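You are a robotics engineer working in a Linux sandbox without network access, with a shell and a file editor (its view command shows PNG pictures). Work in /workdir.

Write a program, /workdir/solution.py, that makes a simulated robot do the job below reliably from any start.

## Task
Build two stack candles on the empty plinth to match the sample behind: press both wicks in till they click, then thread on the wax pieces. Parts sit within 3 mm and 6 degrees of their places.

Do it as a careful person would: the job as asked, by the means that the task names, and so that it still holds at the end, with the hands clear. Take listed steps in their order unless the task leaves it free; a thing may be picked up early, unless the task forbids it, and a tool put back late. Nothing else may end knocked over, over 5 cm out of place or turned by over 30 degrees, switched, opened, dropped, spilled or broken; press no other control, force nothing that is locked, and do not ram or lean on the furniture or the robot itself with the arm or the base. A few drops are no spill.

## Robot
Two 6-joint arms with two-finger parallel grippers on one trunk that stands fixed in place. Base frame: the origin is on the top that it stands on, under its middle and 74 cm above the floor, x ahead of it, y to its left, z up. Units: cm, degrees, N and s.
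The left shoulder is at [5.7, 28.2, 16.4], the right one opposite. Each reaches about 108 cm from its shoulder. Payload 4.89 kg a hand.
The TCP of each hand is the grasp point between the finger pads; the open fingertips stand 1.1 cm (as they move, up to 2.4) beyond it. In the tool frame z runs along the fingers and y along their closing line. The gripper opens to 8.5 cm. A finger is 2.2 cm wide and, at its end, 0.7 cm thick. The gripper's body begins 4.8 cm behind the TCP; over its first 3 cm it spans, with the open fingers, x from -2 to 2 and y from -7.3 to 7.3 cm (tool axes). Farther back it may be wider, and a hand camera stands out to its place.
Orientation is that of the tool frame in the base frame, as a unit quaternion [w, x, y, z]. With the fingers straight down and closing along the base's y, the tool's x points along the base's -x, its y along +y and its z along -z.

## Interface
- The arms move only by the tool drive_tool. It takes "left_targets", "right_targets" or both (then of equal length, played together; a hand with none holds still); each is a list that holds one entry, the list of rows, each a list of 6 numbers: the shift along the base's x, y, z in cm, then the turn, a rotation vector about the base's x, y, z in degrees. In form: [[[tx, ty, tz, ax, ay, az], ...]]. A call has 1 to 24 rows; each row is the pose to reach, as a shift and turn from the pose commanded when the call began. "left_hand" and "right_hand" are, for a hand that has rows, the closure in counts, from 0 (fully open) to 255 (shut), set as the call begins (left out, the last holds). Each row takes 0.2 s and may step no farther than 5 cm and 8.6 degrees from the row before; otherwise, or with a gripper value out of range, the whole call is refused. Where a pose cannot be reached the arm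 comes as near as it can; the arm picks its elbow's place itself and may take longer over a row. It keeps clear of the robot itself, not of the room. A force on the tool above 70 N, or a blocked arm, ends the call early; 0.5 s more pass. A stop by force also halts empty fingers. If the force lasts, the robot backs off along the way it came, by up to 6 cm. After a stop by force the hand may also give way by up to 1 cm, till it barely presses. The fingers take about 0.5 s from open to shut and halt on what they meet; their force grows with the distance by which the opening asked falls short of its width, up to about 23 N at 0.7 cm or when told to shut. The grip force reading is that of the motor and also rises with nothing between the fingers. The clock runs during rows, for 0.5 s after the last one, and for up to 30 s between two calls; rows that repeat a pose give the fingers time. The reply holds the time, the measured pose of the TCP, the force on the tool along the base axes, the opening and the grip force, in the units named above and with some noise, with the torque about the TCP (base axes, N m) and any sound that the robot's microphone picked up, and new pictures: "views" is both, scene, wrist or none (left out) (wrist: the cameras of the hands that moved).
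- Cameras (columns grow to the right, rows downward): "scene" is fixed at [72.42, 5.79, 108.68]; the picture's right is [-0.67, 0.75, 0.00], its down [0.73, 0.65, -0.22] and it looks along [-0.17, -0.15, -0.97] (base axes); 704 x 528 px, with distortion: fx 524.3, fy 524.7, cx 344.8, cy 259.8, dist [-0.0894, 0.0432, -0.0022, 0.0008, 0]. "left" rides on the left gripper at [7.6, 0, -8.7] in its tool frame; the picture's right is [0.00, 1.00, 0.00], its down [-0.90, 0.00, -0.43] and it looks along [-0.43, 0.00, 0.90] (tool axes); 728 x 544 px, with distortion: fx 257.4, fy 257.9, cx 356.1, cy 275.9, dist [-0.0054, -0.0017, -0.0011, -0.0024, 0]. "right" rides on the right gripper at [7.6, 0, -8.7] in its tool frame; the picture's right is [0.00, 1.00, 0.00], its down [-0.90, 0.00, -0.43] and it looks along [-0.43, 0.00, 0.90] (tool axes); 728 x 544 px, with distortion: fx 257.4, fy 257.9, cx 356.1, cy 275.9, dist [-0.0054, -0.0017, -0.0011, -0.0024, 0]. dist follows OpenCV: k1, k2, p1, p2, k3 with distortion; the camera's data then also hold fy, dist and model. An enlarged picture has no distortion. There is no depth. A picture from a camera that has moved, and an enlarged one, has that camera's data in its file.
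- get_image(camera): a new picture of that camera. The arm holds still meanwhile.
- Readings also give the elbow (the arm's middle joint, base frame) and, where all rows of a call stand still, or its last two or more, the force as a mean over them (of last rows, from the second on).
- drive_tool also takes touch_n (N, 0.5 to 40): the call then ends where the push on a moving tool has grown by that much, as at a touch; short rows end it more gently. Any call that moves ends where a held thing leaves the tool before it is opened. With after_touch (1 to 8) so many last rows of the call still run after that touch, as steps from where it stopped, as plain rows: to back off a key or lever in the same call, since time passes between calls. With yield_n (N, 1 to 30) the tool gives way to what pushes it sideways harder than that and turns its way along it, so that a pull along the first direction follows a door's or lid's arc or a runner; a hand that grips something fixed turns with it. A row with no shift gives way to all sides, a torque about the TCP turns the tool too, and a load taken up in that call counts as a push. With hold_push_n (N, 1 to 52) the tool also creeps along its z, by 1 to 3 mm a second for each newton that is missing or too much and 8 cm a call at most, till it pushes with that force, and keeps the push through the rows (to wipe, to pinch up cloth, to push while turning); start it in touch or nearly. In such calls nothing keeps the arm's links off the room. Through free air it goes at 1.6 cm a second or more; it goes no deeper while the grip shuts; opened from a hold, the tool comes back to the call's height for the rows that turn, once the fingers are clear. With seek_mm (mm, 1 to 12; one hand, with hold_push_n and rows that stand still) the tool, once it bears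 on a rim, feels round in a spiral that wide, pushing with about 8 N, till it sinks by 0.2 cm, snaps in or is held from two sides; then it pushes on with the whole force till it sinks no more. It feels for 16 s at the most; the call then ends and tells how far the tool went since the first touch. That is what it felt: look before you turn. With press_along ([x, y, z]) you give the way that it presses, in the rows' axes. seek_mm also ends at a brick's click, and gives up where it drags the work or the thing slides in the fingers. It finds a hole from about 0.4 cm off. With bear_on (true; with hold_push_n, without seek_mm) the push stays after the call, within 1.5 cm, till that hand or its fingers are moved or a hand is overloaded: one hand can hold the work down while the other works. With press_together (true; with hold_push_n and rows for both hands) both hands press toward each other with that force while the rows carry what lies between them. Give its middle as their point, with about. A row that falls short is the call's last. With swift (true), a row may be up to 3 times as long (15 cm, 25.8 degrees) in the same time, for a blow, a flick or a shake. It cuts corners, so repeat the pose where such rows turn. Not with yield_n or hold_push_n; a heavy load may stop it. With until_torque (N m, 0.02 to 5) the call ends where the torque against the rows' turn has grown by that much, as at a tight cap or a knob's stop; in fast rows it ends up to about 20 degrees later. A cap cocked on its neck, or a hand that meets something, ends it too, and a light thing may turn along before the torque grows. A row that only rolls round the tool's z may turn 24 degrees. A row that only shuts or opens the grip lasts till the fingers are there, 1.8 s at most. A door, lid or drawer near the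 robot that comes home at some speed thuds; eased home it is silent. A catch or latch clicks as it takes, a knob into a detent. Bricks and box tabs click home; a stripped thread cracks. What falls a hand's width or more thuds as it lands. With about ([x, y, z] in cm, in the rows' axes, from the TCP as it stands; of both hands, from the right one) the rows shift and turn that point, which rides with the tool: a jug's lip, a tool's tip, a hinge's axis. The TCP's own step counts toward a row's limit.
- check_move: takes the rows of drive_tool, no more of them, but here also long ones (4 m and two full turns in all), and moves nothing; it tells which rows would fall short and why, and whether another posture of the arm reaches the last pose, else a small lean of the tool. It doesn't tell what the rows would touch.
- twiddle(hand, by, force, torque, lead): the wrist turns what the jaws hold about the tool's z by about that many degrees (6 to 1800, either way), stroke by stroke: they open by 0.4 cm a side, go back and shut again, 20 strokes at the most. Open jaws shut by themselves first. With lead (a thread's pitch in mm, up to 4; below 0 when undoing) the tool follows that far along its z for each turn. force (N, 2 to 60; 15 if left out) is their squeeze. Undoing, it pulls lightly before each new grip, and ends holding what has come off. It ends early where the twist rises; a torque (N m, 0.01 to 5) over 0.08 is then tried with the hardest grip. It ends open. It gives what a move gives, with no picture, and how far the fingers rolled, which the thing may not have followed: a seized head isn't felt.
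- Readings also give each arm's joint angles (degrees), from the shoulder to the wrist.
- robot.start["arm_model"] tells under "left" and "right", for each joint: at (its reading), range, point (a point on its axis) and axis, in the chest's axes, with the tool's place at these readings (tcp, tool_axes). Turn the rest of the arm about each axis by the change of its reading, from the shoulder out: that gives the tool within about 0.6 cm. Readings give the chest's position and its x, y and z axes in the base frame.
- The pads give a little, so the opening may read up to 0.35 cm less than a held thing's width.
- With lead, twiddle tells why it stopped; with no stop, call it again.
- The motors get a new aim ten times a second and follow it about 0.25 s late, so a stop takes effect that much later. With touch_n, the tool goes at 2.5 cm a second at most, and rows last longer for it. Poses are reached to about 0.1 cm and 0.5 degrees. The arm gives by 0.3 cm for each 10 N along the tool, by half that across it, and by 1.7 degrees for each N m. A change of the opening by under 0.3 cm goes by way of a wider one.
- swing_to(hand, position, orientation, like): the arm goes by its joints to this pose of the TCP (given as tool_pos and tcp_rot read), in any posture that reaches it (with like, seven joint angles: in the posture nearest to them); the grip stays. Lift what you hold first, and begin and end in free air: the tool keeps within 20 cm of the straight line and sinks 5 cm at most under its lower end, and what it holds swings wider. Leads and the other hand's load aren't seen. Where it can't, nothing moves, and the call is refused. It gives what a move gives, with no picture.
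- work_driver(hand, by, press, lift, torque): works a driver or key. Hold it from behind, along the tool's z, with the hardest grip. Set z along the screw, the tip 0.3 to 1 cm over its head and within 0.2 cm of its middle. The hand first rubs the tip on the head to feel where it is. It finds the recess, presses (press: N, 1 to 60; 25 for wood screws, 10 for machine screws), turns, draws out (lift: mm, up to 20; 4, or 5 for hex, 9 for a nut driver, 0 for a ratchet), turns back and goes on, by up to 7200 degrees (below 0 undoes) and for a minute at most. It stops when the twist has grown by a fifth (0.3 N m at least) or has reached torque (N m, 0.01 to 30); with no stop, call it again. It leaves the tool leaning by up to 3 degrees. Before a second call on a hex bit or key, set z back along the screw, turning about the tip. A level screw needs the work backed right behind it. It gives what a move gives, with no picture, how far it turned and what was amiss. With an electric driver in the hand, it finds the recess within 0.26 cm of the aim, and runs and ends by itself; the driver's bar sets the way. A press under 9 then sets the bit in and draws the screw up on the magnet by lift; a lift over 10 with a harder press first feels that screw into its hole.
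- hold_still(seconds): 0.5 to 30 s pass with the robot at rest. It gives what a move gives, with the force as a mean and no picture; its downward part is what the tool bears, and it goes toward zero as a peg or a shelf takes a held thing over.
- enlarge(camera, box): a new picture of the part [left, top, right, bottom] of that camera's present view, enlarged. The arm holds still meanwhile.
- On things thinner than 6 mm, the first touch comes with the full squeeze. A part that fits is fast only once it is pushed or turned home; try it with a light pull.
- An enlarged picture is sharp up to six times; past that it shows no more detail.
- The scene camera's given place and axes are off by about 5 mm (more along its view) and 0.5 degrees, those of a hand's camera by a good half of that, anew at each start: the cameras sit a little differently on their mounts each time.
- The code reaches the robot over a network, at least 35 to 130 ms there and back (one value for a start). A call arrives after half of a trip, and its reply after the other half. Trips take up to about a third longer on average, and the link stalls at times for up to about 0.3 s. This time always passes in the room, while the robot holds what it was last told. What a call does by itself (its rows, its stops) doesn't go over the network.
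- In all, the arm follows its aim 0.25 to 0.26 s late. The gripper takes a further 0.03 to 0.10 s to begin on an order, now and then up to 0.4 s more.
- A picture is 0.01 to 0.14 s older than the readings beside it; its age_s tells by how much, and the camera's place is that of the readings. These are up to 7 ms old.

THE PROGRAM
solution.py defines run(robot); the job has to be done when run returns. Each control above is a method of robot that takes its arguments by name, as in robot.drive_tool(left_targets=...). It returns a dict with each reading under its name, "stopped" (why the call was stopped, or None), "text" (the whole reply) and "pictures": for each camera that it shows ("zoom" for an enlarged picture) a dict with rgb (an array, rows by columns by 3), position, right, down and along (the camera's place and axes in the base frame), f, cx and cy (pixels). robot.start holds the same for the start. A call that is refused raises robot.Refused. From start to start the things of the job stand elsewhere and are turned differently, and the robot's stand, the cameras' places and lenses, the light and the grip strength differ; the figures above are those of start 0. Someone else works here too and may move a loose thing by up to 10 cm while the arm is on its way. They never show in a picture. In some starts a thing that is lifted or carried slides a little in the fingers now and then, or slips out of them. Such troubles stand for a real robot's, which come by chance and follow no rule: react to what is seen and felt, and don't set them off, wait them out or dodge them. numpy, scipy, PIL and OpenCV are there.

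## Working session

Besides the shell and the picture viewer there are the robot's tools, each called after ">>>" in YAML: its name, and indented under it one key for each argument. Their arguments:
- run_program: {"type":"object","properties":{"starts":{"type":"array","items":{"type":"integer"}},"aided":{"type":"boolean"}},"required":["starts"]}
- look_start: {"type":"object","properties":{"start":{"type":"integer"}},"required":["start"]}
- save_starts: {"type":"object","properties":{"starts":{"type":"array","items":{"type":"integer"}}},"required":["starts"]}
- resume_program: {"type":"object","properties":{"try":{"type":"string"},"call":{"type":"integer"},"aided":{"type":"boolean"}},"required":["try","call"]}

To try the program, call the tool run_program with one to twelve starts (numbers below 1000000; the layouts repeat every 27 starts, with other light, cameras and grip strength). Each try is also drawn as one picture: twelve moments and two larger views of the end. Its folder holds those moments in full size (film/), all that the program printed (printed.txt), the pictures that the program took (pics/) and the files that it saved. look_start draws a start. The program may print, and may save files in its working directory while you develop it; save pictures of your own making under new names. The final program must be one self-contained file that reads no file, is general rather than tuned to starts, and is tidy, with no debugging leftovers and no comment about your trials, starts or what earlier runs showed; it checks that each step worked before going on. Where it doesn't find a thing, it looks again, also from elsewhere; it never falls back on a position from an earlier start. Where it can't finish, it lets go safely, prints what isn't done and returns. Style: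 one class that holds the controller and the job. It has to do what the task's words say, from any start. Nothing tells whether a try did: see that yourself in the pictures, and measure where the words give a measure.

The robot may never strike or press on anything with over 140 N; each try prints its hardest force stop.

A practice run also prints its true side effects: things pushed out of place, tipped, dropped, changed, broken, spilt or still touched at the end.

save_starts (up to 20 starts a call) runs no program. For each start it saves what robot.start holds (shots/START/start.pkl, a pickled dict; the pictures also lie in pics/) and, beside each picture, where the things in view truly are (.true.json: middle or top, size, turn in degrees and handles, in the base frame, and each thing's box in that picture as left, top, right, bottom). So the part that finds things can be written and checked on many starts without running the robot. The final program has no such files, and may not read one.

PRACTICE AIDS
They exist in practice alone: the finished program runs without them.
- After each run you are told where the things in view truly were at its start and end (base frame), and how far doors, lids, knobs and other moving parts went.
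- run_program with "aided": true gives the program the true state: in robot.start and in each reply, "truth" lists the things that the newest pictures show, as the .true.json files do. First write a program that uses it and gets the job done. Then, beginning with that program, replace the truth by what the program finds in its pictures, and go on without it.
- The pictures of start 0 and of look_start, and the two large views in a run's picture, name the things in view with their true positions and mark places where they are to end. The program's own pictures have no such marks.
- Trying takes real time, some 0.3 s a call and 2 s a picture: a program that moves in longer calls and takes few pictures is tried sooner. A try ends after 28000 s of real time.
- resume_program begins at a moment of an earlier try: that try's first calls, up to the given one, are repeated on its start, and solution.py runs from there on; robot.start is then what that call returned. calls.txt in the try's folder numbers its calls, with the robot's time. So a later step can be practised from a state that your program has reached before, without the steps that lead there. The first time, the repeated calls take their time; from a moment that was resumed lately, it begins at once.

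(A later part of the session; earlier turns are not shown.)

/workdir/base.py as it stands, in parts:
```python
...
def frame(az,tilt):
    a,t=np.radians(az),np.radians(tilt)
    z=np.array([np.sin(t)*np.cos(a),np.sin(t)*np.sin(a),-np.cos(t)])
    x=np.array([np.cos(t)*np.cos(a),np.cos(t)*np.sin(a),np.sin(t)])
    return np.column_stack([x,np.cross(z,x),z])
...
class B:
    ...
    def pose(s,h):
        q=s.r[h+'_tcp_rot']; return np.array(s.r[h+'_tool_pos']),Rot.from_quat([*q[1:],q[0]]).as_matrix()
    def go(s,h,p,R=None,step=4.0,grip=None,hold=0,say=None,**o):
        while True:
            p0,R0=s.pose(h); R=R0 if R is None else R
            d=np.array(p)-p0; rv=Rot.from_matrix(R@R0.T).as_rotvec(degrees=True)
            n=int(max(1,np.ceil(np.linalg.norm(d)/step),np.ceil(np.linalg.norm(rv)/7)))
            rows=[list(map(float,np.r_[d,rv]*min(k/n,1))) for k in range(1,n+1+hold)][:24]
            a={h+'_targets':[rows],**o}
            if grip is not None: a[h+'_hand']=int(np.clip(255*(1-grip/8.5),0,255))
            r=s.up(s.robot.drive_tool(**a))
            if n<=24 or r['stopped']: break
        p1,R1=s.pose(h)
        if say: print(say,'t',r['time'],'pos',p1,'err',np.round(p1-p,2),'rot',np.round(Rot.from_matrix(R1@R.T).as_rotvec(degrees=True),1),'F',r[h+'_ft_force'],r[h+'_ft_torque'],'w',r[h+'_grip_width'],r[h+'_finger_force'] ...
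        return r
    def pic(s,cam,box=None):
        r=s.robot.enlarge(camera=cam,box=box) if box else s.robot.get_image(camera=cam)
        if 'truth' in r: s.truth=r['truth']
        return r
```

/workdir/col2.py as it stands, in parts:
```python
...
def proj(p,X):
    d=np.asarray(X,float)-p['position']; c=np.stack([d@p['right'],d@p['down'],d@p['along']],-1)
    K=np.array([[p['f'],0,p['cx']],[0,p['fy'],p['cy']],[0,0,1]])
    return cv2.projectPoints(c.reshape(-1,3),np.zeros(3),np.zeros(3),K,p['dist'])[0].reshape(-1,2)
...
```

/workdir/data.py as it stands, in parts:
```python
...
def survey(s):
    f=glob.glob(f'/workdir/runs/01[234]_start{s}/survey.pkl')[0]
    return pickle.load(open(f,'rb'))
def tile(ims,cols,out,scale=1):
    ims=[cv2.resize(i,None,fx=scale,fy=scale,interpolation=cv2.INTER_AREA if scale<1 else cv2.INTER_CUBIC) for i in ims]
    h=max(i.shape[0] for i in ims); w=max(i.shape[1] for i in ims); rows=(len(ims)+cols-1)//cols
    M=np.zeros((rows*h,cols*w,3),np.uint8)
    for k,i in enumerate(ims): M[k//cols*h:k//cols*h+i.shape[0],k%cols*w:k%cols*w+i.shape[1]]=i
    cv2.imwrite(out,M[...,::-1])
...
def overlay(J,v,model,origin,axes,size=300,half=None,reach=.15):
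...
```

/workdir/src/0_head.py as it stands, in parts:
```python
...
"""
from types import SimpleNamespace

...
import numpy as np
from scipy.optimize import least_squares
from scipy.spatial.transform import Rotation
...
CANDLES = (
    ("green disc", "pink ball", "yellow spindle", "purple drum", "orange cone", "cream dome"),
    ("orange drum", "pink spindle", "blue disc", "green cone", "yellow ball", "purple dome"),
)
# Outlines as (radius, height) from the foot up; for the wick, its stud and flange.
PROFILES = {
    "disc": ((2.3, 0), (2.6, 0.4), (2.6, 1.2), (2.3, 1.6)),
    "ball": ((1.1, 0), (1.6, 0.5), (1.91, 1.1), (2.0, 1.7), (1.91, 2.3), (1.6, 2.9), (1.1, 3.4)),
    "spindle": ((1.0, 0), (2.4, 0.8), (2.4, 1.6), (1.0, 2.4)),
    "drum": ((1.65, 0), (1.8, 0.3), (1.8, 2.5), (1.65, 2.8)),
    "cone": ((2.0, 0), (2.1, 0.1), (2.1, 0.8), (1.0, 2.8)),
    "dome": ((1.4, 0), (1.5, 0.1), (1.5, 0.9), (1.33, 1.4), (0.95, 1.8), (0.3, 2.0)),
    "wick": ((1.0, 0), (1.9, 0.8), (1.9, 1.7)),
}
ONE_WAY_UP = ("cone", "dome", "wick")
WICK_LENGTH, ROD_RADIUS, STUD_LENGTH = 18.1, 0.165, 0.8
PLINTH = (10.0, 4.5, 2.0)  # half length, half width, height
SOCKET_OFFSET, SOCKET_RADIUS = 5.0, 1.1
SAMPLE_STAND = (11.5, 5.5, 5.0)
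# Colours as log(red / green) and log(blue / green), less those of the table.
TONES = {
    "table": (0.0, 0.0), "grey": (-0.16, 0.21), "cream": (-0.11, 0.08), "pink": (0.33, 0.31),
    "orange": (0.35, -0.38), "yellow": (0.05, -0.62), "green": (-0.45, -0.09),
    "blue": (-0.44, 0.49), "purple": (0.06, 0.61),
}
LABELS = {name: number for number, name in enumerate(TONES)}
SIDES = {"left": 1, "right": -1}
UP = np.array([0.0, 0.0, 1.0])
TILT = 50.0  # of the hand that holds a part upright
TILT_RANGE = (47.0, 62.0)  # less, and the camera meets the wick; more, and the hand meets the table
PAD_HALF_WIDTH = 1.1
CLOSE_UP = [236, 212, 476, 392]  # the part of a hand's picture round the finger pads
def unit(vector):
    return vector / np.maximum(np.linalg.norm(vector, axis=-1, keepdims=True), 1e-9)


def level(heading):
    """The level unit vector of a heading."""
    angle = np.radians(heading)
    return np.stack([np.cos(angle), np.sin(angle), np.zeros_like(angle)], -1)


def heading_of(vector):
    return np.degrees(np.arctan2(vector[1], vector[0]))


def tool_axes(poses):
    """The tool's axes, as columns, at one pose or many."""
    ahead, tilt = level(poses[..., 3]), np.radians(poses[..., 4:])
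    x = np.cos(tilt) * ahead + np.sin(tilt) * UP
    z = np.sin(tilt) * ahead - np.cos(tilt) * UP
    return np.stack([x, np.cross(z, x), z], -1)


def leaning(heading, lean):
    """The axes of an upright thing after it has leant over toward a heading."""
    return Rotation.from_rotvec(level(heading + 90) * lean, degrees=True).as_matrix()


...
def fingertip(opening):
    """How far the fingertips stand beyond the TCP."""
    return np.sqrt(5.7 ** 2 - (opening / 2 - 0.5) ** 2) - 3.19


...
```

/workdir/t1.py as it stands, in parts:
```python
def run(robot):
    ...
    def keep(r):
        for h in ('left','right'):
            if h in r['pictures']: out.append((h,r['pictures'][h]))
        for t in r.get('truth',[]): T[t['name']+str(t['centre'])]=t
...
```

View /workdir/pics/a.png

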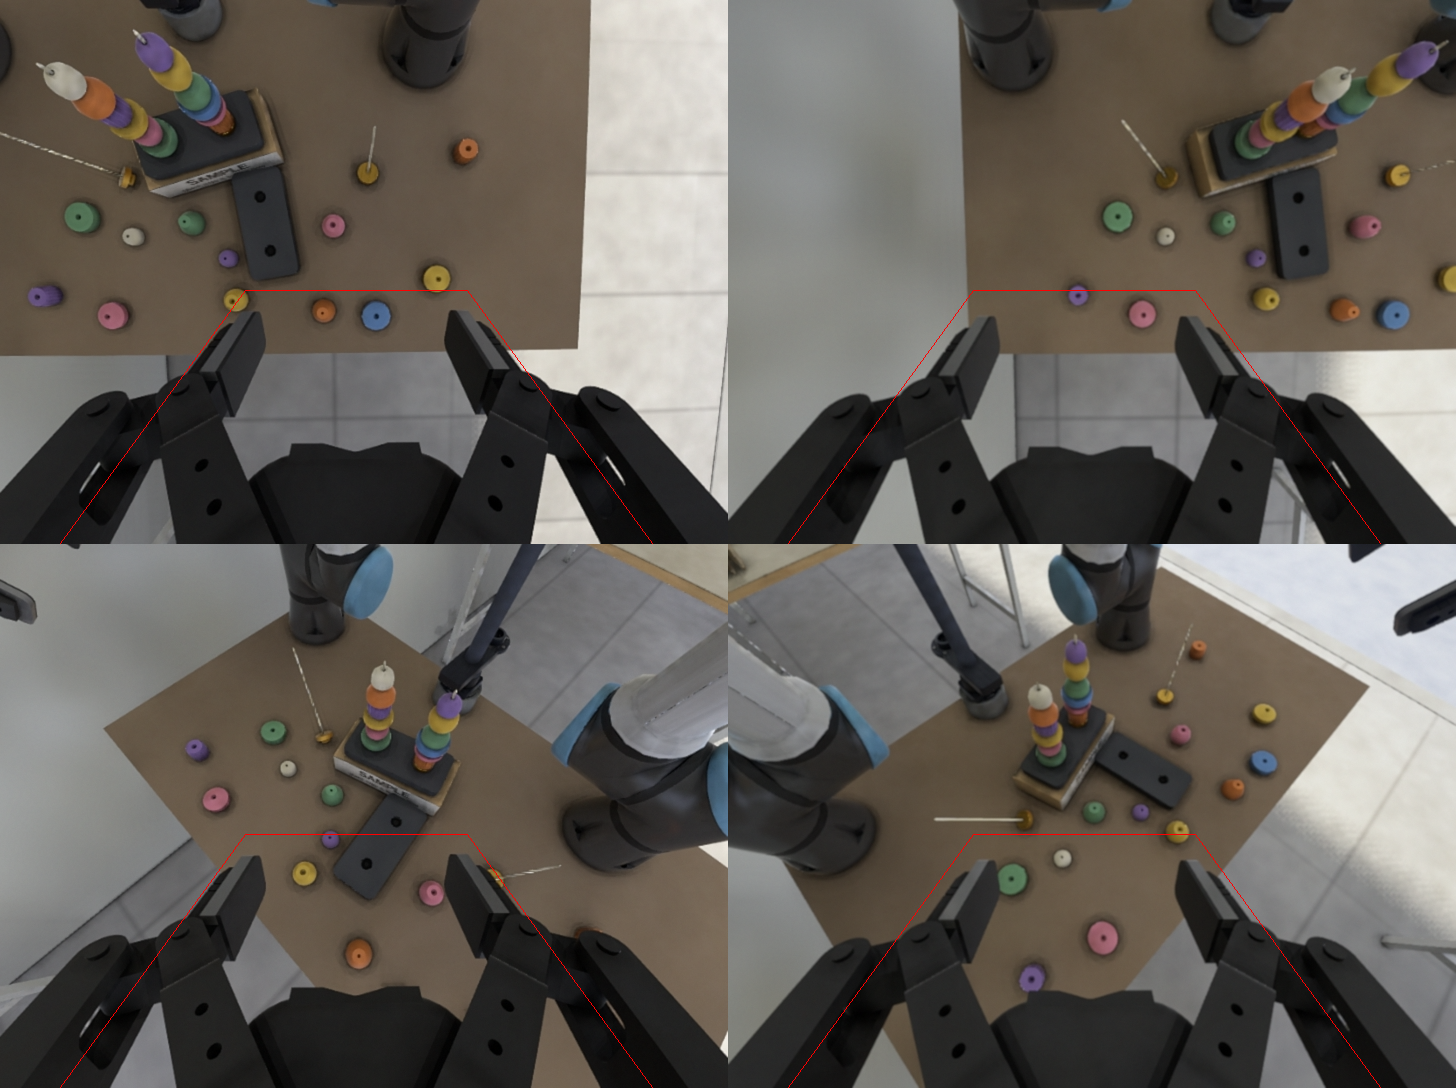

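```bash
cd /workdir
python - <<'E'
import re
s=open('src/0_head.py').read()
a=s.index('PROFILES = {'); b=s.index('ONE_WAY_UP')
s=s[:a]+'''PROFILES = {
    "disc": ((2.35, 0), (2.66, 0.35), (2.66, 1.25), (2.35, 1.6)),
    "ball": ((1.2, 0), (1.68, 0.5), (1.96, 1.1), (2.05, 1.7), (1.96, 2.3), (1.68, 2.9), (1.2, 3.4)),
    "spindle": ((1.1, 0), (2.45, 0.78), (2.45, 1.62), (1.1, 2.4)),
    "drum": ((1.65, 0), (1.83, 0.25), (1.83, 2.55), (1.65, 2.8)),
    "cone": ((2.05, 0), (2.15, 0.1), (2.15, 0.85), (1.1, 2.8)),
    "dome": ((1.45, 0), (1.54, 0.1), (1.54, 0.9), (1.42, 1.4), (1.02, 1.8), (0.55, 2.0)),
    "wick": ((1.0, 0), (1.9, 0.8), (1.9, 1.7)),
}
'''+s[b:]
s=s.replace('from scipy.optimize import least_squares','from scipy.optimize import least_squares, linear_sum_assignment')
s=s.replace('''SAMPLE_STAND = (11.5, 5.5, 5.0)
''','''SAMPLE_STAND = (11.5, 5.5, 5.0)
SEAT = 2.9  # height of a clicked wick's flange
''')
s=s.replace('''TILT_RANGE = (47.0, 62.0)  # less, and the camera meets the wick; more, and the hand meets the table
''','')
s+='''def grid(x_range, y_range):
    """Points on the table, half a centimetre apart."""
    return np.stack(np.meshgrid(np.arange(*x_range, 0.5), np.arange(*y_range, 0.5), 0.0, indexing="ij"), -1)[:, :, 0]


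def prism_gap(local, half, rounding):
    """Distance of points from a box whose upright edges are rounded; below zero inside it."""
    beyond = np.abs(local) - half
    x, y = beyond[..., 0] + rounding, beyond[..., 1] + rounding
    side = np.hypot(x.clip(0), y.clip(0)) - rounding
    return np.hypot(side.clip(0), beyond[..., 2].clip(0)) + np.maximum(side, beyond[..., 2]).clip(None, 0)


'''
open('src/0_head.py','w').write(s)
E
cat > src/1_init.py <<'E'
class CandleBuilder:
    """Sees the parts with the hand cameras, moves the arms among them and builds the candles."""

    def __init__(self, robot):
        self.robot = robot
        self.readings = dict(robot.start)
        self.aims = {hand: self.tool(hand) for hand in SIDES}
        self.table_tone = {}
        self.mounts = {hand: np.zeros(6) for hand in SIDES}
        self.candles = [[self.part("yellow wick"), *map(self.part, names)] for names in CANDLES]
        self.parts = self.candles[0] + self.candles[1]
        self.plinth = self.stand = None
        self.sample_parts = []
        self.load = None
        self.free_spots = []
        self.clicked = False

    @staticmethod
    def part(name):
        """A wax piece or a wick. Its origin is the middle of its foot, its z axis runs along the bore or rod."""
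        colour, shape = name.split()
        radii, heights = np.transpose(PROFILES[shape])
        return SimpleNamespace(
            name="wick" if shape == "wick" else name, colour=colour, shape=shape, radius=radii.max(), height=heights[-1],
            waist=heights[radii == radii.max()].mean(), origin=None, axes=np.eye(3), placed=False)

    def ask(self, control, **arguments):
        """Call a control and keep its readings. A wick snaps as it clicks home and pops as it comes loose."""
        try:
            reply = getattr(self.robot, control)(**arguments)
        except self.robot.Refused as refusal:
            raise RuntimeError(f"the robot refused a call: {refusal}") from None
        self.readings.update(reply)
        for sound in re.findall("snap|click|pop", str(reply.get("heard"))):
            self.clicked = sound != "pop"
        return reply

    def tool(self, hand):
        """The measured position and axes of a hand's tool."""
        w, x, y, z = self.readings[f"{hand}_tcp_rot"]
        return np.array(self.readings[f"{hand}_tool_pos"], float), Rotation.from_quat([x, y, z, w]).as_matrix()

    def pose(self, hand):
        position, axes = self.tool(hand)
        heading = heading_of(axes[:, 1]) + 90
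        return np.r_[position, heading, np.degrees(np.arctan2(axes[:, 2] @ level(heading), -axes[2, 2]))]

    def opening(self, hand):
        return self.readings[f"{hand}_grip_width"]

E
sed -i 's/^from types import SimpleNamespace/import re\nfrom types import SimpleNamespace/' src/0_head.py
cat > src/2_vision.py <<'E'
    # ---- Pictures ----

    def photo(self, hand, box=None):
        """A new view from a hand's camera, whole or enlarged."""
        if box is None:
            return self.view(hand, self.ask("get_image", camera=hand)["pictures"][hand])
        return self.view(hand, self.ask("enlarge", camera=hand, box=box)["pictures"]["zoom"])

    def view(self, hand, picture):
        """A picture without distortion, with its camera and the colour label of each pixel."""
        rgb = np.asarray(picture["rgb"], np.float32)
        focal = np.array([picture["f"], picture.get("fy", picture["f"])], float)
        centre = np.array([picture["cx"], picture["cy"]], float)
        if picture.get("dist") is not None:
            matrix = np.array([[focal[0], 0, centre[0]], [0, focal[1], centre[1]], [0, 0, 1]])
            maps = cv2.initUndistortRectifyMap(
                matrix, np.array(picture["dist"], float), None, matrix, rgb.shape[1::-1], cv2.CV_32FC1)
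            rgb = cv2.remap(rgb, *maps, cv2.INTER_CUBIC, borderMode=cv2.BORDER_REPLICATE).clip(0, 255)
        red, green, blue = cv2.split(np.log(cv2.GaussianBlur(rgb, (3, 3), 0.6) + 3))
        thin = cv2.morphologyEx(blue, cv2.MORPH_TOPHAT, np.ones((7, 7)))
        red, blue, light = red - green, blue - green, (red + green + blue) / 3
        if hand not in self.table_tone:
            brown = (abs(red - 0.19) < 0.15) & (abs(blue + 0.25) < 0.16) & (abs(light - 4.5) < 0.6)
            if not brown.any():
                raise RuntimeError("the table is not in sight")
            self.table_tone[hand] = np.median(red[brown]), np.median(blue[brown])
        red, blue = red - self.table_tone[hand][0], blue - self.table_tone[hand][1]
        label = np.argmin([(red - r) ** 2 + (blue - b) ** 2 for r, b in TONES.values()], 0).astype(np.uint8)
        table = light[label == LABELS["table"]]
        light -= np.median(table) if table.size > 5000 else 4.5
        pale = (label == LABELS["grey"]) | (label == LABELS["cream"])
        label[pale] = np.where(light[pale] < -0.12, LABELS["grey"], LABELS["cream"])
        view = SimpleNamespace(
            hand=hand, rgb=rgb, label=label, focal=focal, centre=centre, tool=self.tool(hand),
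            streaks=cv2.dilate((thin * (label <= LABELS["cream"]) / 0.25).clip(0, 1), np.ones((3, 3))),
            given=(np.array(picture["position"], float),
                   np.array([picture[axis] for axis in ("right", "down", "along")], float)))
        self.mount(view)
        spheres = self.hand_spheres(hand)
        spheres = spheres[spheres[:, 2] > -8]
        view.free = self.blot(view, np.ones_like(light), view.tool[0] + spheres[:, :3] @ view.tool[1].T, spheres[:, 3])
        return view

    def mount(self, view):
        """Put the view's camera where the calibration says that it truly sits."""
        shift, turn = self.mounts[view.hand].reshape(2, 3) @ view.tool[1].T
        view.origin = view.given[0] + shift
        view.axes = view.given[1] @ Rotation.from_rotvec(turn).as_matrix().T

    @staticmethod
    def project(view, points):
        """Pixels of points, and how many pixels a centimetre takes there."""
        local = (points - view.origin) @ view.axes.T
        depth = np.maximum(local[..., 2:], 0.5)
        return local[..., :2] / depth * view.focal + view.centre, view.focal[0] / depth[..., 0]

    @staticmethod
    def sample(image, pixels):
        """An image's values at a 2D array of pixels; zero outside it."""
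        return cv2.remap(image, pixels.clip(-9, 9999).astype(np.float32), None, cv2.INTER_LINEAR)

    def blot(self, view, image, centres, radii):
        """Clear an image where spheres show in it."""
        for centre, radius in zip(centres, radii):
            pixel, scale = self.project(view, centre)
            if view.focal[0] / scale > 2 * radius:
                cv2.circle(image, tuple(pixel.astype(int)), int(1.15 * radius * scale) + 1, 0, -1)
        return image

    # ---- Fitting models to pictures ----

    @staticmethod
    def model(points=(), colour=None, holes=(), rod=()):
        """What shows of a thing: a coloured convex body, holes (centre, radius, facing), a rod."""
        return SimpleNamespace(points=np.array(points), colour=colour, holes=holes, rod=np.array(rod))

    def model_of(self, part):
        points = np.concatenate([radius * circle(48) + height * UP for radius, height in PROFILES[part.shape]])
        if part.shape == "wick":
            return self.model(points, part.colour, rod=np.linspace(3, WICK_LENGTH - 1, 24))
        top = BORE_RADIUS if part.shape in ONE_WAY_UP else MOUTH_RADIUS
        return self.model(points, part.colour, [(part.height * UP, top, 1), (0 * UP, MOUTH_RADIUS, -1)])

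    def features(self, view, model, origin, axes):
        """Points on the edges of a model as a view would show it, with their normals in the picture."""
        if len(model.points):
            points = origin + model.points @ axes.T
            pixels = self.project(view, points)[0]
            hull = cv2.convexHull(pixels.astype(np.float32), returnPoints=False)[:, 0]
            hull = np.r_[hull, hull[0]]
            sides = np.diff(pixels[hull], axis=0)
            run = np.r_[0, np.cumsum(np.linalg.norm(sides, axis=1))]
            stops = (np.arange(48) + 0.5) / 48 * run[-1]
            normals = unit(sides[np.searchsorted(run, stops).clip(1) - 1]) @ [[0, -1], [1, 0]]
            yield "outline", np.stack([np.interp(stops, run, row) for row in points[hull].T], 1), normals
        for centre, radius, facing in model.holes:
            centre = origin + axes @ centre
            if facing * unit(view.origin - centre) @ axes[:, 2] > 0.4:
                points = centre + radius * circle(24) @ axes.T
                pixels, scale = self.project(view, points)
                along = unit(np.roll(pixels, -1, 0) - np.roll(pixels, 1, 0))
                if radius * scale[0] > 2.5:
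                    yield "hole", points, -facing * along @ [[0, -1], [1, 0]]
        if len(model.rod):
            points = origin + model.rod[:, None] * axes[:, 2]
            along = unit(self.project(view, points + 0.1 * axes[:, 2])[0] - self.project(view, points)[0])
            yield "rod", points, along @ [[0, -1], [1, 0]]

    def edges(self, view, kind, colour, points, normals, reach):
        """For each point, how many pixels along its normal the edge truly lies, and if there is one."""
        pixels, scale = self.project(view, points)
        span = int(2 * min(reach * np.median(scale), 60)) + 4
        half_rod = np.clip(np.round(2 * ROD_RADIUS * scale), 2, 40).astype(int) if kind == "rod" else 0
        pad = int(np.max(half_rod)) + 5
        steps = np.arange(-span - pad, span + pad + 1) / 2
        line = pixels[:, None] + normals[:, None] * steps[:, None]
        rgb = cv2.GaussianBlur(self.sample(view.rgb, line), (5, 1), 1.0)
        slope = np.gradient(rgb, axis=1) * 2
        strength = np.linalg.norm(slope, axis=2)
        rows, middle = np.arange(len(points))[:, None], np.arange(pad, pad + 2 * span + 1)
        label = cv2.remap(view.label, line.clip(-9, 9999).astype(np.float32), None, cv2.INTER_NEAREST)
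        if kind == "outline":
            own = cv2.blur((label == LABELS[colour]).astype(np.float32), (3, 1))
            strength, gate = strength[:, middle], own[:, middle - 4] * (1.1 - own[:, middle + 4])
        elif kind == "hole":
            strength = np.maximum(slope.mean(2), -0.3 * slope.mean(2))[:, middle] * 4
            gate = np.ones_like(strength)
        else:
            strength = np.sqrt(strength[rows, middle - half_rod[:, None]] * strength[rows, middle + half_rod[:, None]])
            gate = (label[:, middle] <= LABELS["cream"]) * (rgb[:, middle, 2] > 70) * 1.0
        score = strength * cv2.dilate(gate, np.ones((1, 3)))
        best = score[:, 1:-1].argmax(1)[:, None] + 1
        before, peak, after = (strength[rows, best + step][:, 0] for step in (-1, 0, 1))
        fine = np.clip((after - before) / np.maximum(2 * (2 * peak - before - after), 1e-6), -1, 1)
        return (best[:, 0] + fine - span) / 2, score[rows, best][:, 0] > 4

    def fit(self, model, origin, axes, views, shift, turn=0.0, reach=(0.6, 0.3, 0.15, 0.1)):
        """Move a model till its edges lie on those in the views.

        shift and turn tell how far off the given pose may be, along and about the base axes.
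        The result holds the pose, and for each kind of edge the share that was matched.
        """
        slack = np.maximum(np.r_[np.broadcast_to(shift, 3), np.radians(np.broadcast_to(turn, 3))], 1e-5)
        pivot = model.points.mean(0) if len(model.points) else np.zeros(3)
        moved, shares = np.zeros(6), {}
        for distance in reach:
            rows, gaps, weights, sizes, kinds = [], [], [], [], []
            middle = origin + axes @ pivot
            for view in views:
                for kind, points, normals in self.features(view, model, origin, axes):
                    pixels, scale = self.project(view, points)
                    seen = self.sample(view.free, pixels[None])[0] > 0.9
                    if seen.sum() < 8:
                        continue
                    points, normals, pixels, scale = points[seen], normals[seen], pixels[seen], scale[seen]
                    gap, found = self.edges(view, kind, model.colour, points, normals, distance)
                    skew = ((pixels - view.centre) / view.focal * normals).sum(1)
                    pull = np.c_[normals, -skew] @ view.axes * scale[:, None]
                    rows.append(np.c_[pull, np.cross(points - middle, pull)])
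                    gaps.append(gap)
                    weights.append(found)
                    sizes.append(scale)
                    kinds += [kind] * len(gap)
            if not rows:
                break
            rows, gaps, found, scale = map(np.concatenate, (rows, gaps, weights, sizes))
            noise, step = 0.4 + 0.02 * scale, np.zeros(6)
            for tolerance in (noise + distance * scale, noise + 0.4 * distance * scale, noise + 0.2 * distance * scale):
                weight = found / (1 + ((gaps - rows @ step) / tolerance) ** 2) ** 2 / (2 * noise) ** 2
                step = np.linalg.solve(rows.T * weight @ rows + np.diag(slack ** -2),
                                       rows.T * weight @ gaps - moved / slack ** 2)
            moved += step
            axes = Rotation.from_rotvec(step[3:]).as_matrix() @ axes
            origin = middle + step[:3] - axes @ pivot
            match = found * np.exp(-((gaps - rows @ step) / (0.6 + 0.05 * scale)) ** 2)
            shares = {kind: match[np.array(kinds) == kind].sum() / (kinds.count(kind) + 4) for kind in set(kinds)}
        return SimpleNamespace(origin=origin, axes=axes, **{"outline": 0.0, "hole": 0.0, "rod": 0.0, **shares})

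E
sed -i 's/^WICK_LENGTH, ROD_RADIUS, STUD_LENGTH = .*/&\nBORE_RADIUS, MOUTH_RADIUS = 0.28, 0.55/' src/0_head.py
cat > src/3_find.py <<'E'
    # ---- Finding things ----

    def overhead(self, views, images, height):
        """The mean of the views' images on a level plane, as a map of the table."""
        total, count = 0, 0.5
        for view, image in zip(views, images):
            pixels = self.project(view, TABLE + height * UP)[0]
            total = total + self.sample(np.float32(image) * view.free, pixels)
            count = count + self.sample(view.free, pixels)
        return total / count

    @staticmethod
    def best_placing(maps, masks_of):
        """Where, and how turned, a pattern of masks matches maps of the table best."""
        best = (-np.inf,)
        for heading in np.arange(0.0, 360, 5):
            axes = Rotation.from_euler("z", heading, degrees=True).as_matrix()
            masks = masks_of(grid((-13, 13.1), (-13, 13.1)) @ axes)
            score = sum(cv2.filter2D(chart, -1, np.float32(mask / mask.sum())) for chart, mask in zip(maps, masks))
            if score.max() > best[0]:
                best = score.max(), TABLE.reshape(-1, 3)[score.argmax()], axes
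        return best

    def find_sample(self, views):
        """Note where the sample stands, if it is on the table."""
        candles = [list(map(self.part, names)) for names in CANDLES]
        maps = []
        for pieces in candles:
            heights = SAMPLE_STAND[2] + SEAT + np.cumsum([0] + [piece.height for piece in pieces])
            for piece, height in zip(pieces, heights):
                piece.origin = height * UP
            maps.append(sum(self.overhead(views, [view.label == LABELS[piece.colour] for view in views],
                                          piece.origin[2] + piece.height / 2) for piece in pieces) / 12)
        places = np.outer([-1, 1], [SOCKET_OFFSET, 0, 0])
        score, origin, axes = self.best_placing(
            maps, lambda local: [np.linalg.norm(local - place, axis=-1) < 1.6 for place in places])
        if score > 0.3:
            self.stand = SimpleNamespace(origin=origin, axes=axes)
            self.sample_parts = []
            for pieces, place in zip(candles, places):
                wick = self.part("yellow wick")
                wick.origin = (SAMPLE_STAND[2] + SEAT - wick.height) * UP
                for part in [wick, *pieces]:
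                    part.origin = part.origin + origin + axes @ place
                    self.sample_parts.append(part)
        return score

    def find_plinth(self, views):
        """Find the plinth, with its first socket on the side of the sample's first candle."""
        images = [1.0 * (view.label == LABELS["grey"]) - (view.label == LABELS["table"]) for view in views]
        dark = self.overhead(views, images, PLINTH[2] / 2)
        if self.stand:
            dark[prism_gap((TABLE - self.stand.origin) @ self.stand.axes, SAMPLE_STAND, 0) <= 0] = -0.5

        def masks_of(local):
            gap = prism_gap(local, PLINTH, 1.0)
            return gap < -0.3, abs(gap - 1.7) < 1

        score, origin, axes = self.best_placing([dark, -0.5 * dark], masks_of)
        corners = circle(24) + np.sign(level(np.arange(24) * 15 + 1.0)) * (np.array(PLINTH) - 1)
        holes = [(np.array([side * SOCKET_OFFSET, 0, PLINTH[2]]), SOCKET_RADIUS, 1)
                 for side, candle in zip((-1, 1), self.candles) if not candle[0].placed]
        model = self.model(np.r_[corners, corners + PLINTH[2] * UP], "grey", holes)
        plinth = self.fit(model, origin, axes, views, (1, 1, 0), (0, 0, 5), reach=(1, 0.6, 0.3, 0.15))
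        plinth.score = score
        if score < 0.4 or plinth.outline < 0.2:
            return False
        before = self.plinth or self.stand
        if plinth.axes[:, 0] @ (before.axes[:, 0] if before else [0, 1, 0]) < 0:
            plinth.axes = plinth.axes * [-1, -1, 1]
        self.plinth = plinth
        for number, candle in enumerate(self.candles):
            for part in candle:
                if part.placed:
                    part.origin = self.socket(number) + part.origin[2] * UP
        return True

    def socket(self, number):
        """The point on the table under a socket."""
        return self.plinth.origin + (2 * number - 1) * SOCKET_OFFSET * self.plinth.axes[:, 0]

    def known_parts(self, but=()):
        return [part for part in self.parts + self.sample_parts
                if part.origin is not None and not any(part is other for other in but)]

    def spots(self, parts, views):
        """Places on the table that show the colour of these parts and that no other part accounts for."""
        others = [other for other in self.known_parts(parts) if other.colour == parts[0].colour]
        centres = [other.origin + other.axes[:, 2] * other.height / 2 for other in others]
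        images = [self.blot(view, np.float32(view.label == LABELS[parts[0].colour]), centres,
                            [other.radius + 0.2 for other in others]) for view in views]
        chart = self.overhead(views, images, 1.3)
        chart = cv2.GaussianBlur(chart, (0, 0), 2) - cv2.GaussianBlur(chart, (0, 0), 8)
        peaks = (chart == cv2.dilate(chart, np.ones((9, 9)))) & (chart > 0.12)
        return TABLE[peaks][np.argsort(-chart[peaks])[:len(parts) + 4]]

    def calibrate(self, views):
        """Find how the cameras sit on their mounts, so that all sightings of each piece agree."""
        sightings = []
        for colour in dict.fromkeys(part.colour for part in self.parts):
            parts = [part for part in self.parts if part.colour == colour and part.shape != "wick"]
            for spot in self.spots(parts, views):
                fits = [[self.fit(self.model_of(part), spot, np.eye(3), [view], (1, 1, 0)) for view in views]
                        for part in parts]
                best = np.argmax([sum(fit.outline for fit in row) for row in fits])
                height, mark = parts[best].height / 2, len(sightings)
                for view, fit in zip(views, fits[best]):
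                    if fit.outline > 0.55:
                        ray = unit((fit.origin + height * UP - view.origin) @ view.axes.T @ view.given[1])
                        sightings.append((view.hand == "left", mark, height, view.given[0], ray, view.tool[1]))
        if len(sightings) < 8:
            return
        left, mark, height, origin, ray, tool = map(np.array, zip(*sightings))
        mark = np.unique(mark, return_inverse=True)[1]
        weight = ray[:, 2] ** 2 / (0.015 + 0.001 * (origin[:, 2] - height))

        def misfit(mounts):
            own = np.where(left[:, None], mounts[:6], mounts[6:])
            start = origin + np.einsum("nij,nj->ni", tool, own[:, :3])
            way = ray + np.cross(np.einsum("nij,nj->ni", tool, own[:, 3:]), ray)
            spots = (start + way * ((height - start[:, 2]) / way[:, 2])[:, None]).T[:2]
            means = [np.bincount(mark, row * weight ** 2) / np.bincount(mark, weight ** 2) for row in spots]
            errors = (spots - np.array(means)[:, mark]) * weight
            return np.r_[errors.ravel(), mounts / np.tile(np.repeat([0.25, 0.005], 3), 2)]

        mounts = least_squares(misfit, np.zeros(12), loss="soft_l1", x_scale="jac").x
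        self.mounts = {"left": mounts[:6], "right": mounts[6:]}
        for view in views:
            self.mount(view)

    def resting(self, part, spot, views, tumbled):
        """The pose in which a part that rests at a spot fits the views best, with its score."""
        model = self.model_of(part)

        def laid(heading, lean):
            axes = leaning(heading, lean)
            return (spot - axes[:, 2] * part.height / 2) * [1, 1, 0] - (model.points @ axes[2]).min() * UP, axes

        if not tumbled:
            poses = [laid(0.0, 0)]
        elif part.shape == "wick":
            poses = [laid(heading, lean) for heading in np.arange(0.0, 360, 1.5) for lean in WICK_LEANS]
            rods = np.array([origin + model.rod[:, None] * axes[:, 2] for origin, axes in poses])
            streaks = sum(self.sample(view.streaks, self.project(view, rods)[0]).mean(1) for view in views)
            poses = [poses[streaks.argmax()]]
        else:
            leans = (30, 60, 90, 120, 150) if part.shape in ONE_WAY_UP else (30, 60, 90)
            poses = [laid(0.0, 180)] + [laid(heading, lean) for heading in np.arange(0.0, 360, 45) for lean in leans]
        shift, turn = ((1, 1, 0.1), 15) if tumbled else ((1, 1, 0), 0)
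        fits = [self.fit(model, origin, axes, views, shift, turn) for origin, axes in poses]
        for fit in fits:
            fit.score = min(fit.outline + 0.15, fit.rod + 0.1) if part.shape == "wick" else fit.outline
        return max(fits, key=lambda fit: fit.score + 0.1 * fit.hole)

    def find_parts(self, parts, views, tumbled=False):
        """Note where these parts are, and return those that the views don't show."""
        missing = []
        for colour in dict.fromkeys(part.colour for part in parts):
            alike = [part for part in parts if part.colour == colour]
            spots = self.spots(alike, views)
            fits = [[self.resting(part, spot, views, tumbled) for spot in spots] for part in alike]
            scores = np.array([[fit.score for fit in row] + [0.4] * len(alike) for row in fits])
            for part, row, choice in zip(alike, fits, linear_sum_assignment(-scores)[1]):
                if choice < len(row):
                    part.origin, part.axes, part.fit = row[choice].origin, row[choice].axes, row[choice]
                else:
                    missing.append(part)
        return missing

E
cat >> src/0_head.py <<'E'
TABLE = grid((-20, 100), (-80, 80))


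E
sed -i 's/^BORE_RADIUS, .*/&\nWICK_LEANS = (41, 96)  # at which a toppled wick comes to rest/' src/0_head.py
cat > src/4_arm.py <<'E'
    # ---- The arms among the things ----

    def hand_spheres(self, hand, opening=None):
        """The gripper and its camera as spheres in the tool frame: x, y, z, radius and the room to keep round it."""
        opening = self.opening(hand) if opening is None else opening
        half, tip = opening / 2, fingertip(opening)
        finger = [(x, half + 0.35, tip - back, 0.6, 0.1) for x in (-0.6, 0.6) for back in (0.5, 1.4, 2.3, 3.2)]
        finger += [(0, half + 1.3, tip - 4.0, 1.1, 0.2), (0, half + 2.4, tip - 5.1, 1.3, 0.2),
                   (0, half / 2 + 4.1, tip / 2 - 6.8, 1.5, 0.3), (0, 5.6, -8.5, 1.8, 0.3), (0, 1.6, -6.9, 2.1, 0.3)]
        finger += [(x, y, z, 1.0, 0.2) for x in (-1.1, 1.1)
                   for y, z in np.linspace((half + 0.8, tip - 4.6), (1.3, -7.7), 4)[:3]]
        body = [(0, 0, z, 4.0, 0.8) for z in (-11, -14, -17, -20.5)]
        body += [(-4, 0, -10.4, 2.6, 0.5), (7.9, 0, -10.1, 2.2, 0.5), (5, 0, -13, 2.2, 0.5)]
        return np.r_[finger, np.multiply(finger, [1, -1, 1, 1, 1]), body]

    @staticmethod
    def arm_spheres(hand, poses):
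        """Centres and radii of spheres along the arm at each pose, and the degrees left to a joint's limit."""
        mirror = np.array([1, -SIDES[hand], 1])
        axes = tool_axes(poses)
        x, z = axes[..., 0] * mirror, axes[..., 2] * mirror
        wrist = poses[:, :3] * mirror - 24.2 * z
        away = np.linalg.norm((wrist - RIGHT_SHOULDER)[:, :2], axis=1)
        pan = heading_of((wrist - RIGHT_SHOULDER).T) - np.degrees(np.arcsin(np.minimum(13.4 / away, 1)))
        out, across = level(pan), level(pan + 90)
        link = unit(np.cross(across, z))
        forearm_end = wrist + 10 * link - 13.4 * across
        reach, rise = ((forearm_end - RIGHT_SHOULDER) * out).sum(1), forearm_end[:, 2] - RIGHT_SHOULDER[2]
        bend = np.arccos(np.clip((reach ** 2 + rise ** 2 - UPPER_ARM ** 2 - FOREARM ** 2) / (2 * UPPER_ARM * FOREARM), -1, 1))
        lift = np.arctan2(reach, rise) - np.arctan2(FOREARM * np.sin(bend), UPPER_ARM + FOREARM * np.cos(bend))
        flex = np.degrees(lift + bend - np.arctan2(link[:, 2], -(link * out).sum(1)))
        roll = np.degrees(np.arctan2((np.cross(link, x) * z).sum(1), (link * x).sum(1)))
        slack = np.min([150 - abs(pan), 4 * (away - 19), 85 - abs(np.degrees(lift)), np.degrees(bend) - 18,
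                        155 - np.degrees(bend), flex + 55, 260 - flex, 166 - abs(roll)], 0)
        shoulder = np.broadcast_to(RIGHT_SHOULDER, wrist.shape)
        elbow = shoulder + UPPER_ARM * (np.sin(lift)[:, None] * out + np.cos(lift)[:, None] * UP)
        limbs = ((shoulder, shoulder + 14.5 * across, 4, 6.5), (shoulder + 13.8 * across, elbow + 13.8 * across, 8, 5.0),
                 (elbow + 14.5 * across, elbow, 3, 6.5), (elbow, forearm_end, 8, 4.4),
                 (forearm_end, wrist + 10 * link, 3, 4.5), (wrist + 11 * link, wrist, 3, 4.5))
        centres = np.concatenate([np.linspace(start, end, count, axis=1) for start, end, count, _ in limbs], 1)
        return centres * mirror, np.concatenate([[radius] * count for *_, count, radius in limbs]), slack

    def prisms(self, but=()):
        """All that stands on the table, as prisms: centres, axes, half sizes and roundings."""
        prisms = [(np.array(centre), np.eye(3), half, rounding) for centre, half, rounding in ROBOT_STAND]
        if self.plinth and not any(other is self.plinth for other in but):
            prisms.append((self.plinth.origin, self.plinth.axes, PLINTH, 1.0))
        if self.stand:
            prisms.append((self.stand.origin, self.stand.axes, np.add(SAMPLE_STAND, [0, 0, PLINTH[2]]), 0.0))
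        for part in self.known_parts(but):
            bodies = [(part.radius, part.height)] + [(0.4, WICK_LENGTH)] * (part.shape == "wick")
            prisms += [(part.origin + part.axes[:, 2] * height / 2, part.axes, (radius, radius, height / 2), radius)
                       for radius, height in bodies]
        return [np.array(column, np.float32) for column in zip(*prisms)]

    def room(self, hand, poses, opening=None, but=(), load=None):
        """How many centimetres the arm has to spare at each pose; below zero where it can't safely be.

        The things in but are left out. load is a part in the hand, with its pose in the tool frame.
        """
        own = self.hand_spheres(hand, opening)
        hand_count = len(own)
        if load:
            own = np.r_[own, self.load_spheres(load)]
        held = poses[:, None, :3] + own[:, :3] @ tool_axes(poses).transpose(0, 2, 1)
        arm, arm_radii, slack = self.arm_spheres(hand, poses)
        centres = np.float32(np.concatenate([held, arm], 1))
        radii = np.r_[own[:, 3] + own[:, 4], arm_radii + 1.0]
        middles, axes, halves, roundings = self.prisms(but)
        local = (centres @ np.hstack(axes)).reshape(*centres.shape[:2], -1, 3) - np.einsum("pi,pij->pj", middles, axes)
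        gaps = prism_gap(local, halves, roundings)
        own_base = list(SIDES).index(hand)
        gaps[:, len(own):len(own) + 12, own_base] = np.inf
        gaps = gaps.min(2)
        bulky = np.r_[np.flatnonzero(own[:hand_count, 3] > 1.7), len(own):centres.shape[1]]
        gaps[:, bulky] = np.minimum(gaps[:, bulky], centres[:, bulky, 2] + 1)
        # A wall may stand a little beyond the table, and the table is only known to reach as far as its things.
        beyond = (centres @ circle(16).T - (middles @ circle(16).T + halves[:, 1:2]).max(0)).max(2)
        gaps = np.minimum(gaps, np.maximum(np.minimum(57 - abs(centres[..., 1]), centres[..., 0] + 15), 10 - beyond))
        other = "left" if hand == "right" else "right"
        other_arm, other_radii, _ = self.arm_spheres(other, self.pose(other)[None])
        other_hand = self.tool(other)[0] - np.outer([3, 12], self.tool(other)[1][:, 2])
        apart = np.linalg.norm(centres[:, bulky, None] - np.r_[other_arm[0], other_hand], axis=3)
        gaps[:, bulky] = np.minimum(gaps[:, bulky], (apart - np.r_[other_radii + 1, 9, 11]).min(2))
        apart = np.linalg.norm(held[:, :, None] - arm[:, None, :22], axis=3) - arm_radii[:22]
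        gaps[:, :len(own)] = np.minimum(gaps[:, :len(own)], apart.min(2))
        return np.minimum((gaps - radii).min(1), slack / 5)

    @staticmethod
    def load_spheres(load):
        part = load.part
        spheres = [(*(part.radius - 0.9) * way + height * UP, 0.95, 0.2)
                   for way in circle(6) for height in (0.8, part.height - 0.8)]
        if part.shape == "wick":
            spheres += [(0, 0, height, 0.7, 0.5) for height in np.arange(3, WICK_LENGTH, 1.5)]
        spheres = np.array(spheres)
        return np.c_[load.origin + spheres[:, :3] @ load.axes.T, spheres[:, 3:]]

    @staticmethod
    def steps(waypoints, length=2.0, angle=4.0):
        """Poses along straight lines through waypoints."""
        poses = [waypoints[0]]
        for start, end in zip(waypoints, waypoints[1:]):
            size = max(np.linalg.norm((end - start)[:3]) / length, np.linalg.norm((end - start)[3:]) / angle)
            poses += list(np.linspace(start, end, int(size) + 2)[1:])
        return np.array(poses)

    def route(self, hand, start, goal, opening=None, load=None):
        """The waypoints of a short way with room to spare, or None."""
        routes = []
        for laps in (-1, 0, 1):
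            end = goal + [0, 0, 0, 360 * (laps + np.round((start[3] - goal[3]) / 360)), 0]
            for height in (0, 10, 16, 23, 30, 38, 46):
                first, last = (np.r_[pose[:2], max(pose[2], height), pose[3:]] for pose in (start, end))
                routes.append([start, first, last, end])
                if height > 20:
                    for y in (0, 15, 30):
                        middle = np.array([45, SIDES[hand] * y, height, (start[3] + end[3]) / 2, 20])
                        routes.append([start, first, middle, last, end])
                    routes.append([start, first, np.r_[first[:4], 10], np.r_[last[:4], 10], last, end])
        best, best_cost = None, np.inf
        least = min(0, self.room(hand, start[None], opening, load=load)[0] - 0.2)
        for poses, waypoints in sorted(((self.steps(route), route) for route in routes), key=lambda pair: len(pair[0])):
            if len(poses) < best_cost and self.arm_spheres(hand, poses)[2].min() > 5 * least:
                room = self.room(hand, poses, opening, load=load)
                cost = len(poses) + (np.maximum(3 - room, 0) ** 2).sum()
                if cost < best_cost and room.min() > least:
                    best, best_cost = waypoints, cost
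        return best

E
python - <<'E'
s=open('/workdir/src/0_head.py').read()
s=s.replace('''TILT = 50.0''','''RIGHT_SHOULDER = np.array([6.0, -42.0, 16.4])  # on the axis of the arm's base
UPPER_ARM, FOREARM = 42.5, 39.2
# The arms' bases and the post between them, as prisms: centre, half size, rounding.
ROBOT_STAND = (((6, 42, 0), (8, 8, 12), 8), ((6, -42, 0), (8, 8, 12), 8),
               ((0, 0, 0), (6.5, 6.5, 13), 6.5), ((-9, 0, 0), (8, 4, 90), 3))
TILT = 50.0''')
open('/workdir/src/0_head.py','w').write(s)
E
cat > tv.py <<'E'
from data import *
import types,sys,time,glob
exec(''.join(open(f).read() for f in sorted(glob.glob('/workdir/src/*.py'))))
MT=np.array([[0,1,0],[-0.9026,0,-0.4304],[-0.4304,0,0.9026]])
def tool_from(p):
    A=np.array([p['right'],p['down'],p['along']]); R=A.T@MT; return p['position']-R@[7.6,0,-8.7],R
def put(J,h,pos,R,w=None):
    q=Rotation.from_matrix(R).as_quat(); J.readings[h+'_tool_pos']=list(pos); J.readings[h+'_tcp_rot']=[q[3],*q[:3]]
    if w is not None: J.readings[h+'_grip_width']=w
def blank():
    st={}
    for h,s in SIDES.items(): st.update({h+'_tool_pos':[48,30*s,57],h+'_tcp_rot':[0,0,1,0],h+'_grip_width':8.5})
    return CandleBuilder(types.SimpleNamespace(start=st))
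def load(s):
    V,T=survey(s); J=blank(); views=[]
    for h,p in V[2:]+V[:2]:
        put(J,h,*tool_from(p)); views.append(J.view(h,p))
    J.readings=blank().readings
    return J,views,T
def truth_of(part,T):
    c=[t for t in T if (('wick' in t['name']) if part.shape=='wick' else t['name']==f'{part.colour} wax {part.shape}')]
    if not c: return None
    if part.origin is None: return c[0]
    return min(c,key=lambda t:np.linalg.norm(np.array(t['centre'])-part.origin))
def centre(part): return part.origin+part.axes[:,2]*(WICK_LENGTH if part.shape=='wick' else part.height)/2
E
cat > t_find.py <<'E'
from tv import *
E=[];S=[]
for s in eval(sys.argv[1]):
    J,views,T=load(s); t0=time.time()
    sc=J.find_sample(views); t1=time.time(); J.calibrate(views); t2=time.time(); ok=J.find_plinth(views); t3=time.time()
    miss=J.find_parts(J.parts,views); m1=[p.name for p in miss]; miss=J.find_parts(miss,views,True); t4=time.time()
    ts=[t for t in T if 'sample' in t['name']]; tp=[t for t in T if 'plinth' in t['name']][0]
    line=f'{s} sample {sc:.2f}'
    if J.stand and ts: line+=f" {(J.stand.origin-ts[0]['centre'])[:2].round(1)} {heading_of(J.stand.axes[:,0])-ts[0]['yaw']:.0f}"
    if ok: line+=f" plinth {J.plinth.score:.2f} {J.plinth.outline:.2f} {J.plinth.hole:.2f} {(J.plinth.origin-tp['centre'])[:2].round(2)} {heading_of(J.plinth.axes[:,0])-tp['yaw']:.0f}"
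    err=[]
    for p in J.known_parts(J.sample_parts):
        e=centre(p)-truth_of(p,T)['centre']; err.append(e); S.append((p.name,p.fit.score))
        if np.linalg.norm(e)>.5: line+=f' !{p.name} {e.round(1)} {p.fit.score:.2f}'
    print(line,m1,[p.name for p in miss],np.abs(err).max(0).round(2),np.diff([t0,t1,t2,t3,t4]).round(1))
for n in dict.fromkeys(a for a,b in S): print(n,np.percentile([b for a,b in S if a==n],[0,10,50]).round(2),end='; ')
E
python t_find.py "range(27,54)"
```

```text
27 sample 0.71 plinth 1.34 0.32 0.64 [-0.04 -0.1 ] 0 !cream dome [-47.5  -0.2   0.4] 0.43 ['cream dome'] [] [47.51  0.46  0.42] [0.7 0.6 0.6 2.3]
28 sample 0.65 plinth 1.33 0.34 0.80 [-0.   -0.02] -1 [] [] [0.13 0.16 0.05] [0.8 0.7 0.6 0.8]
29 sample 0.65 plinth 1.33 0.46 0.68 [ 0.02 -0.11] 0 [] [] [0.15 0.3  0.05] [0.8 0.7 0.6 0.8]
30 sample 0.65 [1.7 0. ] 0 plinth 1.23 0.40 0.62 [ 0.17 -0.26] -1 ['green disc'] [] [0.33 0.37 0.05] [0.8 0.7 0.6 1. ]
31 sample 0.64 plinth 1.34 0.34 0.78 [-0.18 -0.12] 1 [] [] [0.27 0.32 0.05] [0.9 0.7 0.6 0.8]
32 sample 0.13 plinth 1.32 0.65 0.62 [0.21 0.03] 180 [] [] [0.21 0.17 0.05] [0.9 0.7 0.6 0.8]
33 sample 0.67 plinth 1.34 0.42 0.74 [-0.09  0.15] -0 [] [] [0.13 0.3  0.05] [0.8 0.7 0.6 0.7]
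34 sample 0.60 [ 0.6 -0.6] -1 plinth 1.32 0.38 0.64 [-0.08  0.  ] -179 ['wick'] [] [0.23 0.23 0.05] [0.7 0.6 0.6 0.7]
35 sample 0.66 plinth 1.32 0.43 0.73 [-0.05 -0.04] 0 [] [] [0.18 0.25 0.05] [0.7 0.6 0.6 0.8]
36 sample 0.60 plinth 1.33 0.35 0.71 [0.17 0.03] -0 [] [] [0.25 0.11 0.05] [0.8 0.7 0.6 0.8]
37 sample 0.62 plinth 1.28 0.46 0.73 [-0.26 -0.15] -0 [] [] [0.3  0.37 0.05] [0.8 0.7 0.6 0.8]
38 sample 0.39 [0.8 1. ] 1 plinth 1.25 0.42 0.70 [-0.06  0.2 ] 0 [] [] [0.19 0.22 0.05] [0.8 0.7 0.6 0.8]
39 sample 0.65 plinth 1.33 0.32 0.75 [0.07 0.01] 0 ['cream dome'] ['cream dome'] [0.17 0.24 0.05] [0.8 0.7 0.6 2.7]
40 sample 0.70 plinth 1.35 0.31 0.73 [-0.29  0.04] -0 !blue disc [-0.5  0.1  0. ] 0.60 [] [] [0.49 0.22 0.05] [0.8 0.7 0.6 0.8]
41 sample 0.48 [0.8 0.1] 0 plinth 1.25 0.42 0.68 [-0.08  0.05] 0 [] [] [0.26 0.22 0.05] [0.8 0.6 0.6 0.7]
42 sample 0.59 [1.3 0.1] 4 plinth 1.30 0.33 0.71 [-0.02 -0.06] 0 [] [] [0.2  0.25 0.05] [0.8 0.7 0.6 0.7]
43 sample 0.55 plinth 1.25 0.69 0.69 [-0.05 -0.03] 0 [] [] [0.26 0.15 0.05] [0.8 0.6 0.6 0.7]
44 sample 0.57 plinth 1.35 0.49 0.52 [-0.03 -0.01] -0 [] [] [0.2  0.24 0.05] [0.8 0.7 0.6 0.7]
45 sample 0.58 plinth 1.33 0.33 0.75 [-0.13 -0.04] 0 [] [] [0.18 0.22 0.05] [0.8 0.7 0.6 0.7]
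46 sample 0.47 [1.1 0.1] 2 plinth 1.21 0.38 0.57 [-0.05  0.05] 0 [] [] [0.11 0.37 0.05] [0.8 0.6 0.6 0.7]
47 sample 0.67 [ 1.5 -0.6] 1 plinth 1.37 0.33 0.68 [-0.2  -0.03] 0 [] [] [0.3  0.3  0.05] [0.7 0.7 0.6 0.8]
48 sample 0.57 plinth 1.36 0.37 0.74 [-0.    0.14] 0 [] [] [0.12 0.19 0.05] [0.8 0.7 0.6 0.7]
49 sample 0.13 plinth 1.28 0.56 0.67 [ 0.05 -0.08] -0 [] [] [0.14 0.18 0.05] [0.8 0.7 0.6 0.8]
50 sample 0.50 plinth 1.29 0.57 0.75 [ 0.06 -0.17] -0 [] [] [0.21 0.22 0.05] [0.9 0.7 0.6 0.8]
51 sample 0.62 [ 1.4 -0.2] 3 plinth 1.34 0.38 0.65 [ 0.08 -0.19] 0 [] [] [0.22 0.27 0.05] [0.9 0.7 0.6 0.8]
52 sample 0.61 [ 1.3 -0.5] 0 plinth 1.34 0.39 0.78 [ 0.04 -0.12] 0 [] [] [0.11 0.16 0.05] [0.8 0.8 0.6 0.9]
53 sample 0.13 plinth 1.33 0.43 0.79 [ 0.13 -0.07] 0 [] [] [0.24 0.23 0.05] [0.8 0.6 0.6 0.7]
wick [0.55 0.64 0.72]; green disc [0.52 0.55 0.65]; pink ball [0.64 0.66 0.75]; yellow spindle [0.67 0.73 0.77]; purple drum [0.53 0.58 0.63]; orange cone [0.48 0.61 0.74]; cream dome [0.43 0.77 0.84]; orange drum [0.42 0.52 0.62]; pink spindle [0.69 0.74 0.78]; blue disc [0.42 0.52 0.57]; green cone [0.61 0.64 0.7 ]; yellow ball [0.68 0.72 0.77]; purple dome [0.63 0.65 0.72]; 
```

```bash
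cd /workdir && cat > tv2.py <<'E'
from tv import *
ims=[]
for s,name in eval(sys.argv[1]):
    J,views,T=load(s); J.find_sample(views); J.calibrate(views)
    p=[p for p in J.parts if p.name==name][0]; o=np.array(truth_of(p,T)['centre'])*[1,1,0]
    m=J.model_of(p); f=J.fit(m,o,np.eye(3),views,(1,1,0)); print(s,name,o,f.origin.round(2),f.outline,J.spots([p],views)[:,:2].tolist())
    for v in views:
        try: im=overlay(J,v,m,f.origin,f.axes,240)
        except Exception: im=np.zeros((240,240,3),np.uint8)
        u=J.project(v,o+UP)[0].astype(int).clip(0,[727,543]); cv2.putText(im,f'{list(TONES)[v.label[u[1],u[0]]]} {v.free[u[1],u[0]]}',(3,15),0,.5,(255,255,0)); ims.append(im)
tile(ims,6,'pics/a.png')
E
python tv2.py "[(27,'cream dome'),(39,'cream dome'),(30,'green disc'),(40,'blue disc'),(29,'orange drum')]"
```

```text
27 cream dome [ 63.4 -19.3   0. ] [ 63.5  -19.43   0.  ] 0.4612893774958552 [[16.0, -19.5], [21.5, -2.0], [-20.0, -40.0], [-20.0, -61.5], [-20.0, -34.0]]
39 cream dome [ 61.  -28.5   0. ] [ 61.16 -28.59   0.  ] 0.7380911403845659 [[19.0, 0.0], [24.5, -18.0], [-20.0, -60.5], [2.0, 3.0], [-20.0, 61.0]]
30 green disc [ 44.3 -65.5   0. ] [ 44.75 -66.02   0.  ] 0.5159200922934868 [[18.5, -7.5], [45.0, -64.5]]
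40 blue disc [24.9 31.1  0. ] [24.41 31.25  0.  ] 0.5943743352825215 [[24.5, 31.0], [-5.5, 26.5], [-5.5, -26.0], [-14.5, 25.5], [-5.0, 38.5]]
29 orange drum [ 41.8 -10.    0. ] [ 41.78 -10.15  -0.  ] 0.6198956469182312 [[42.0, -10.0], [45.0, 21.5]]
```

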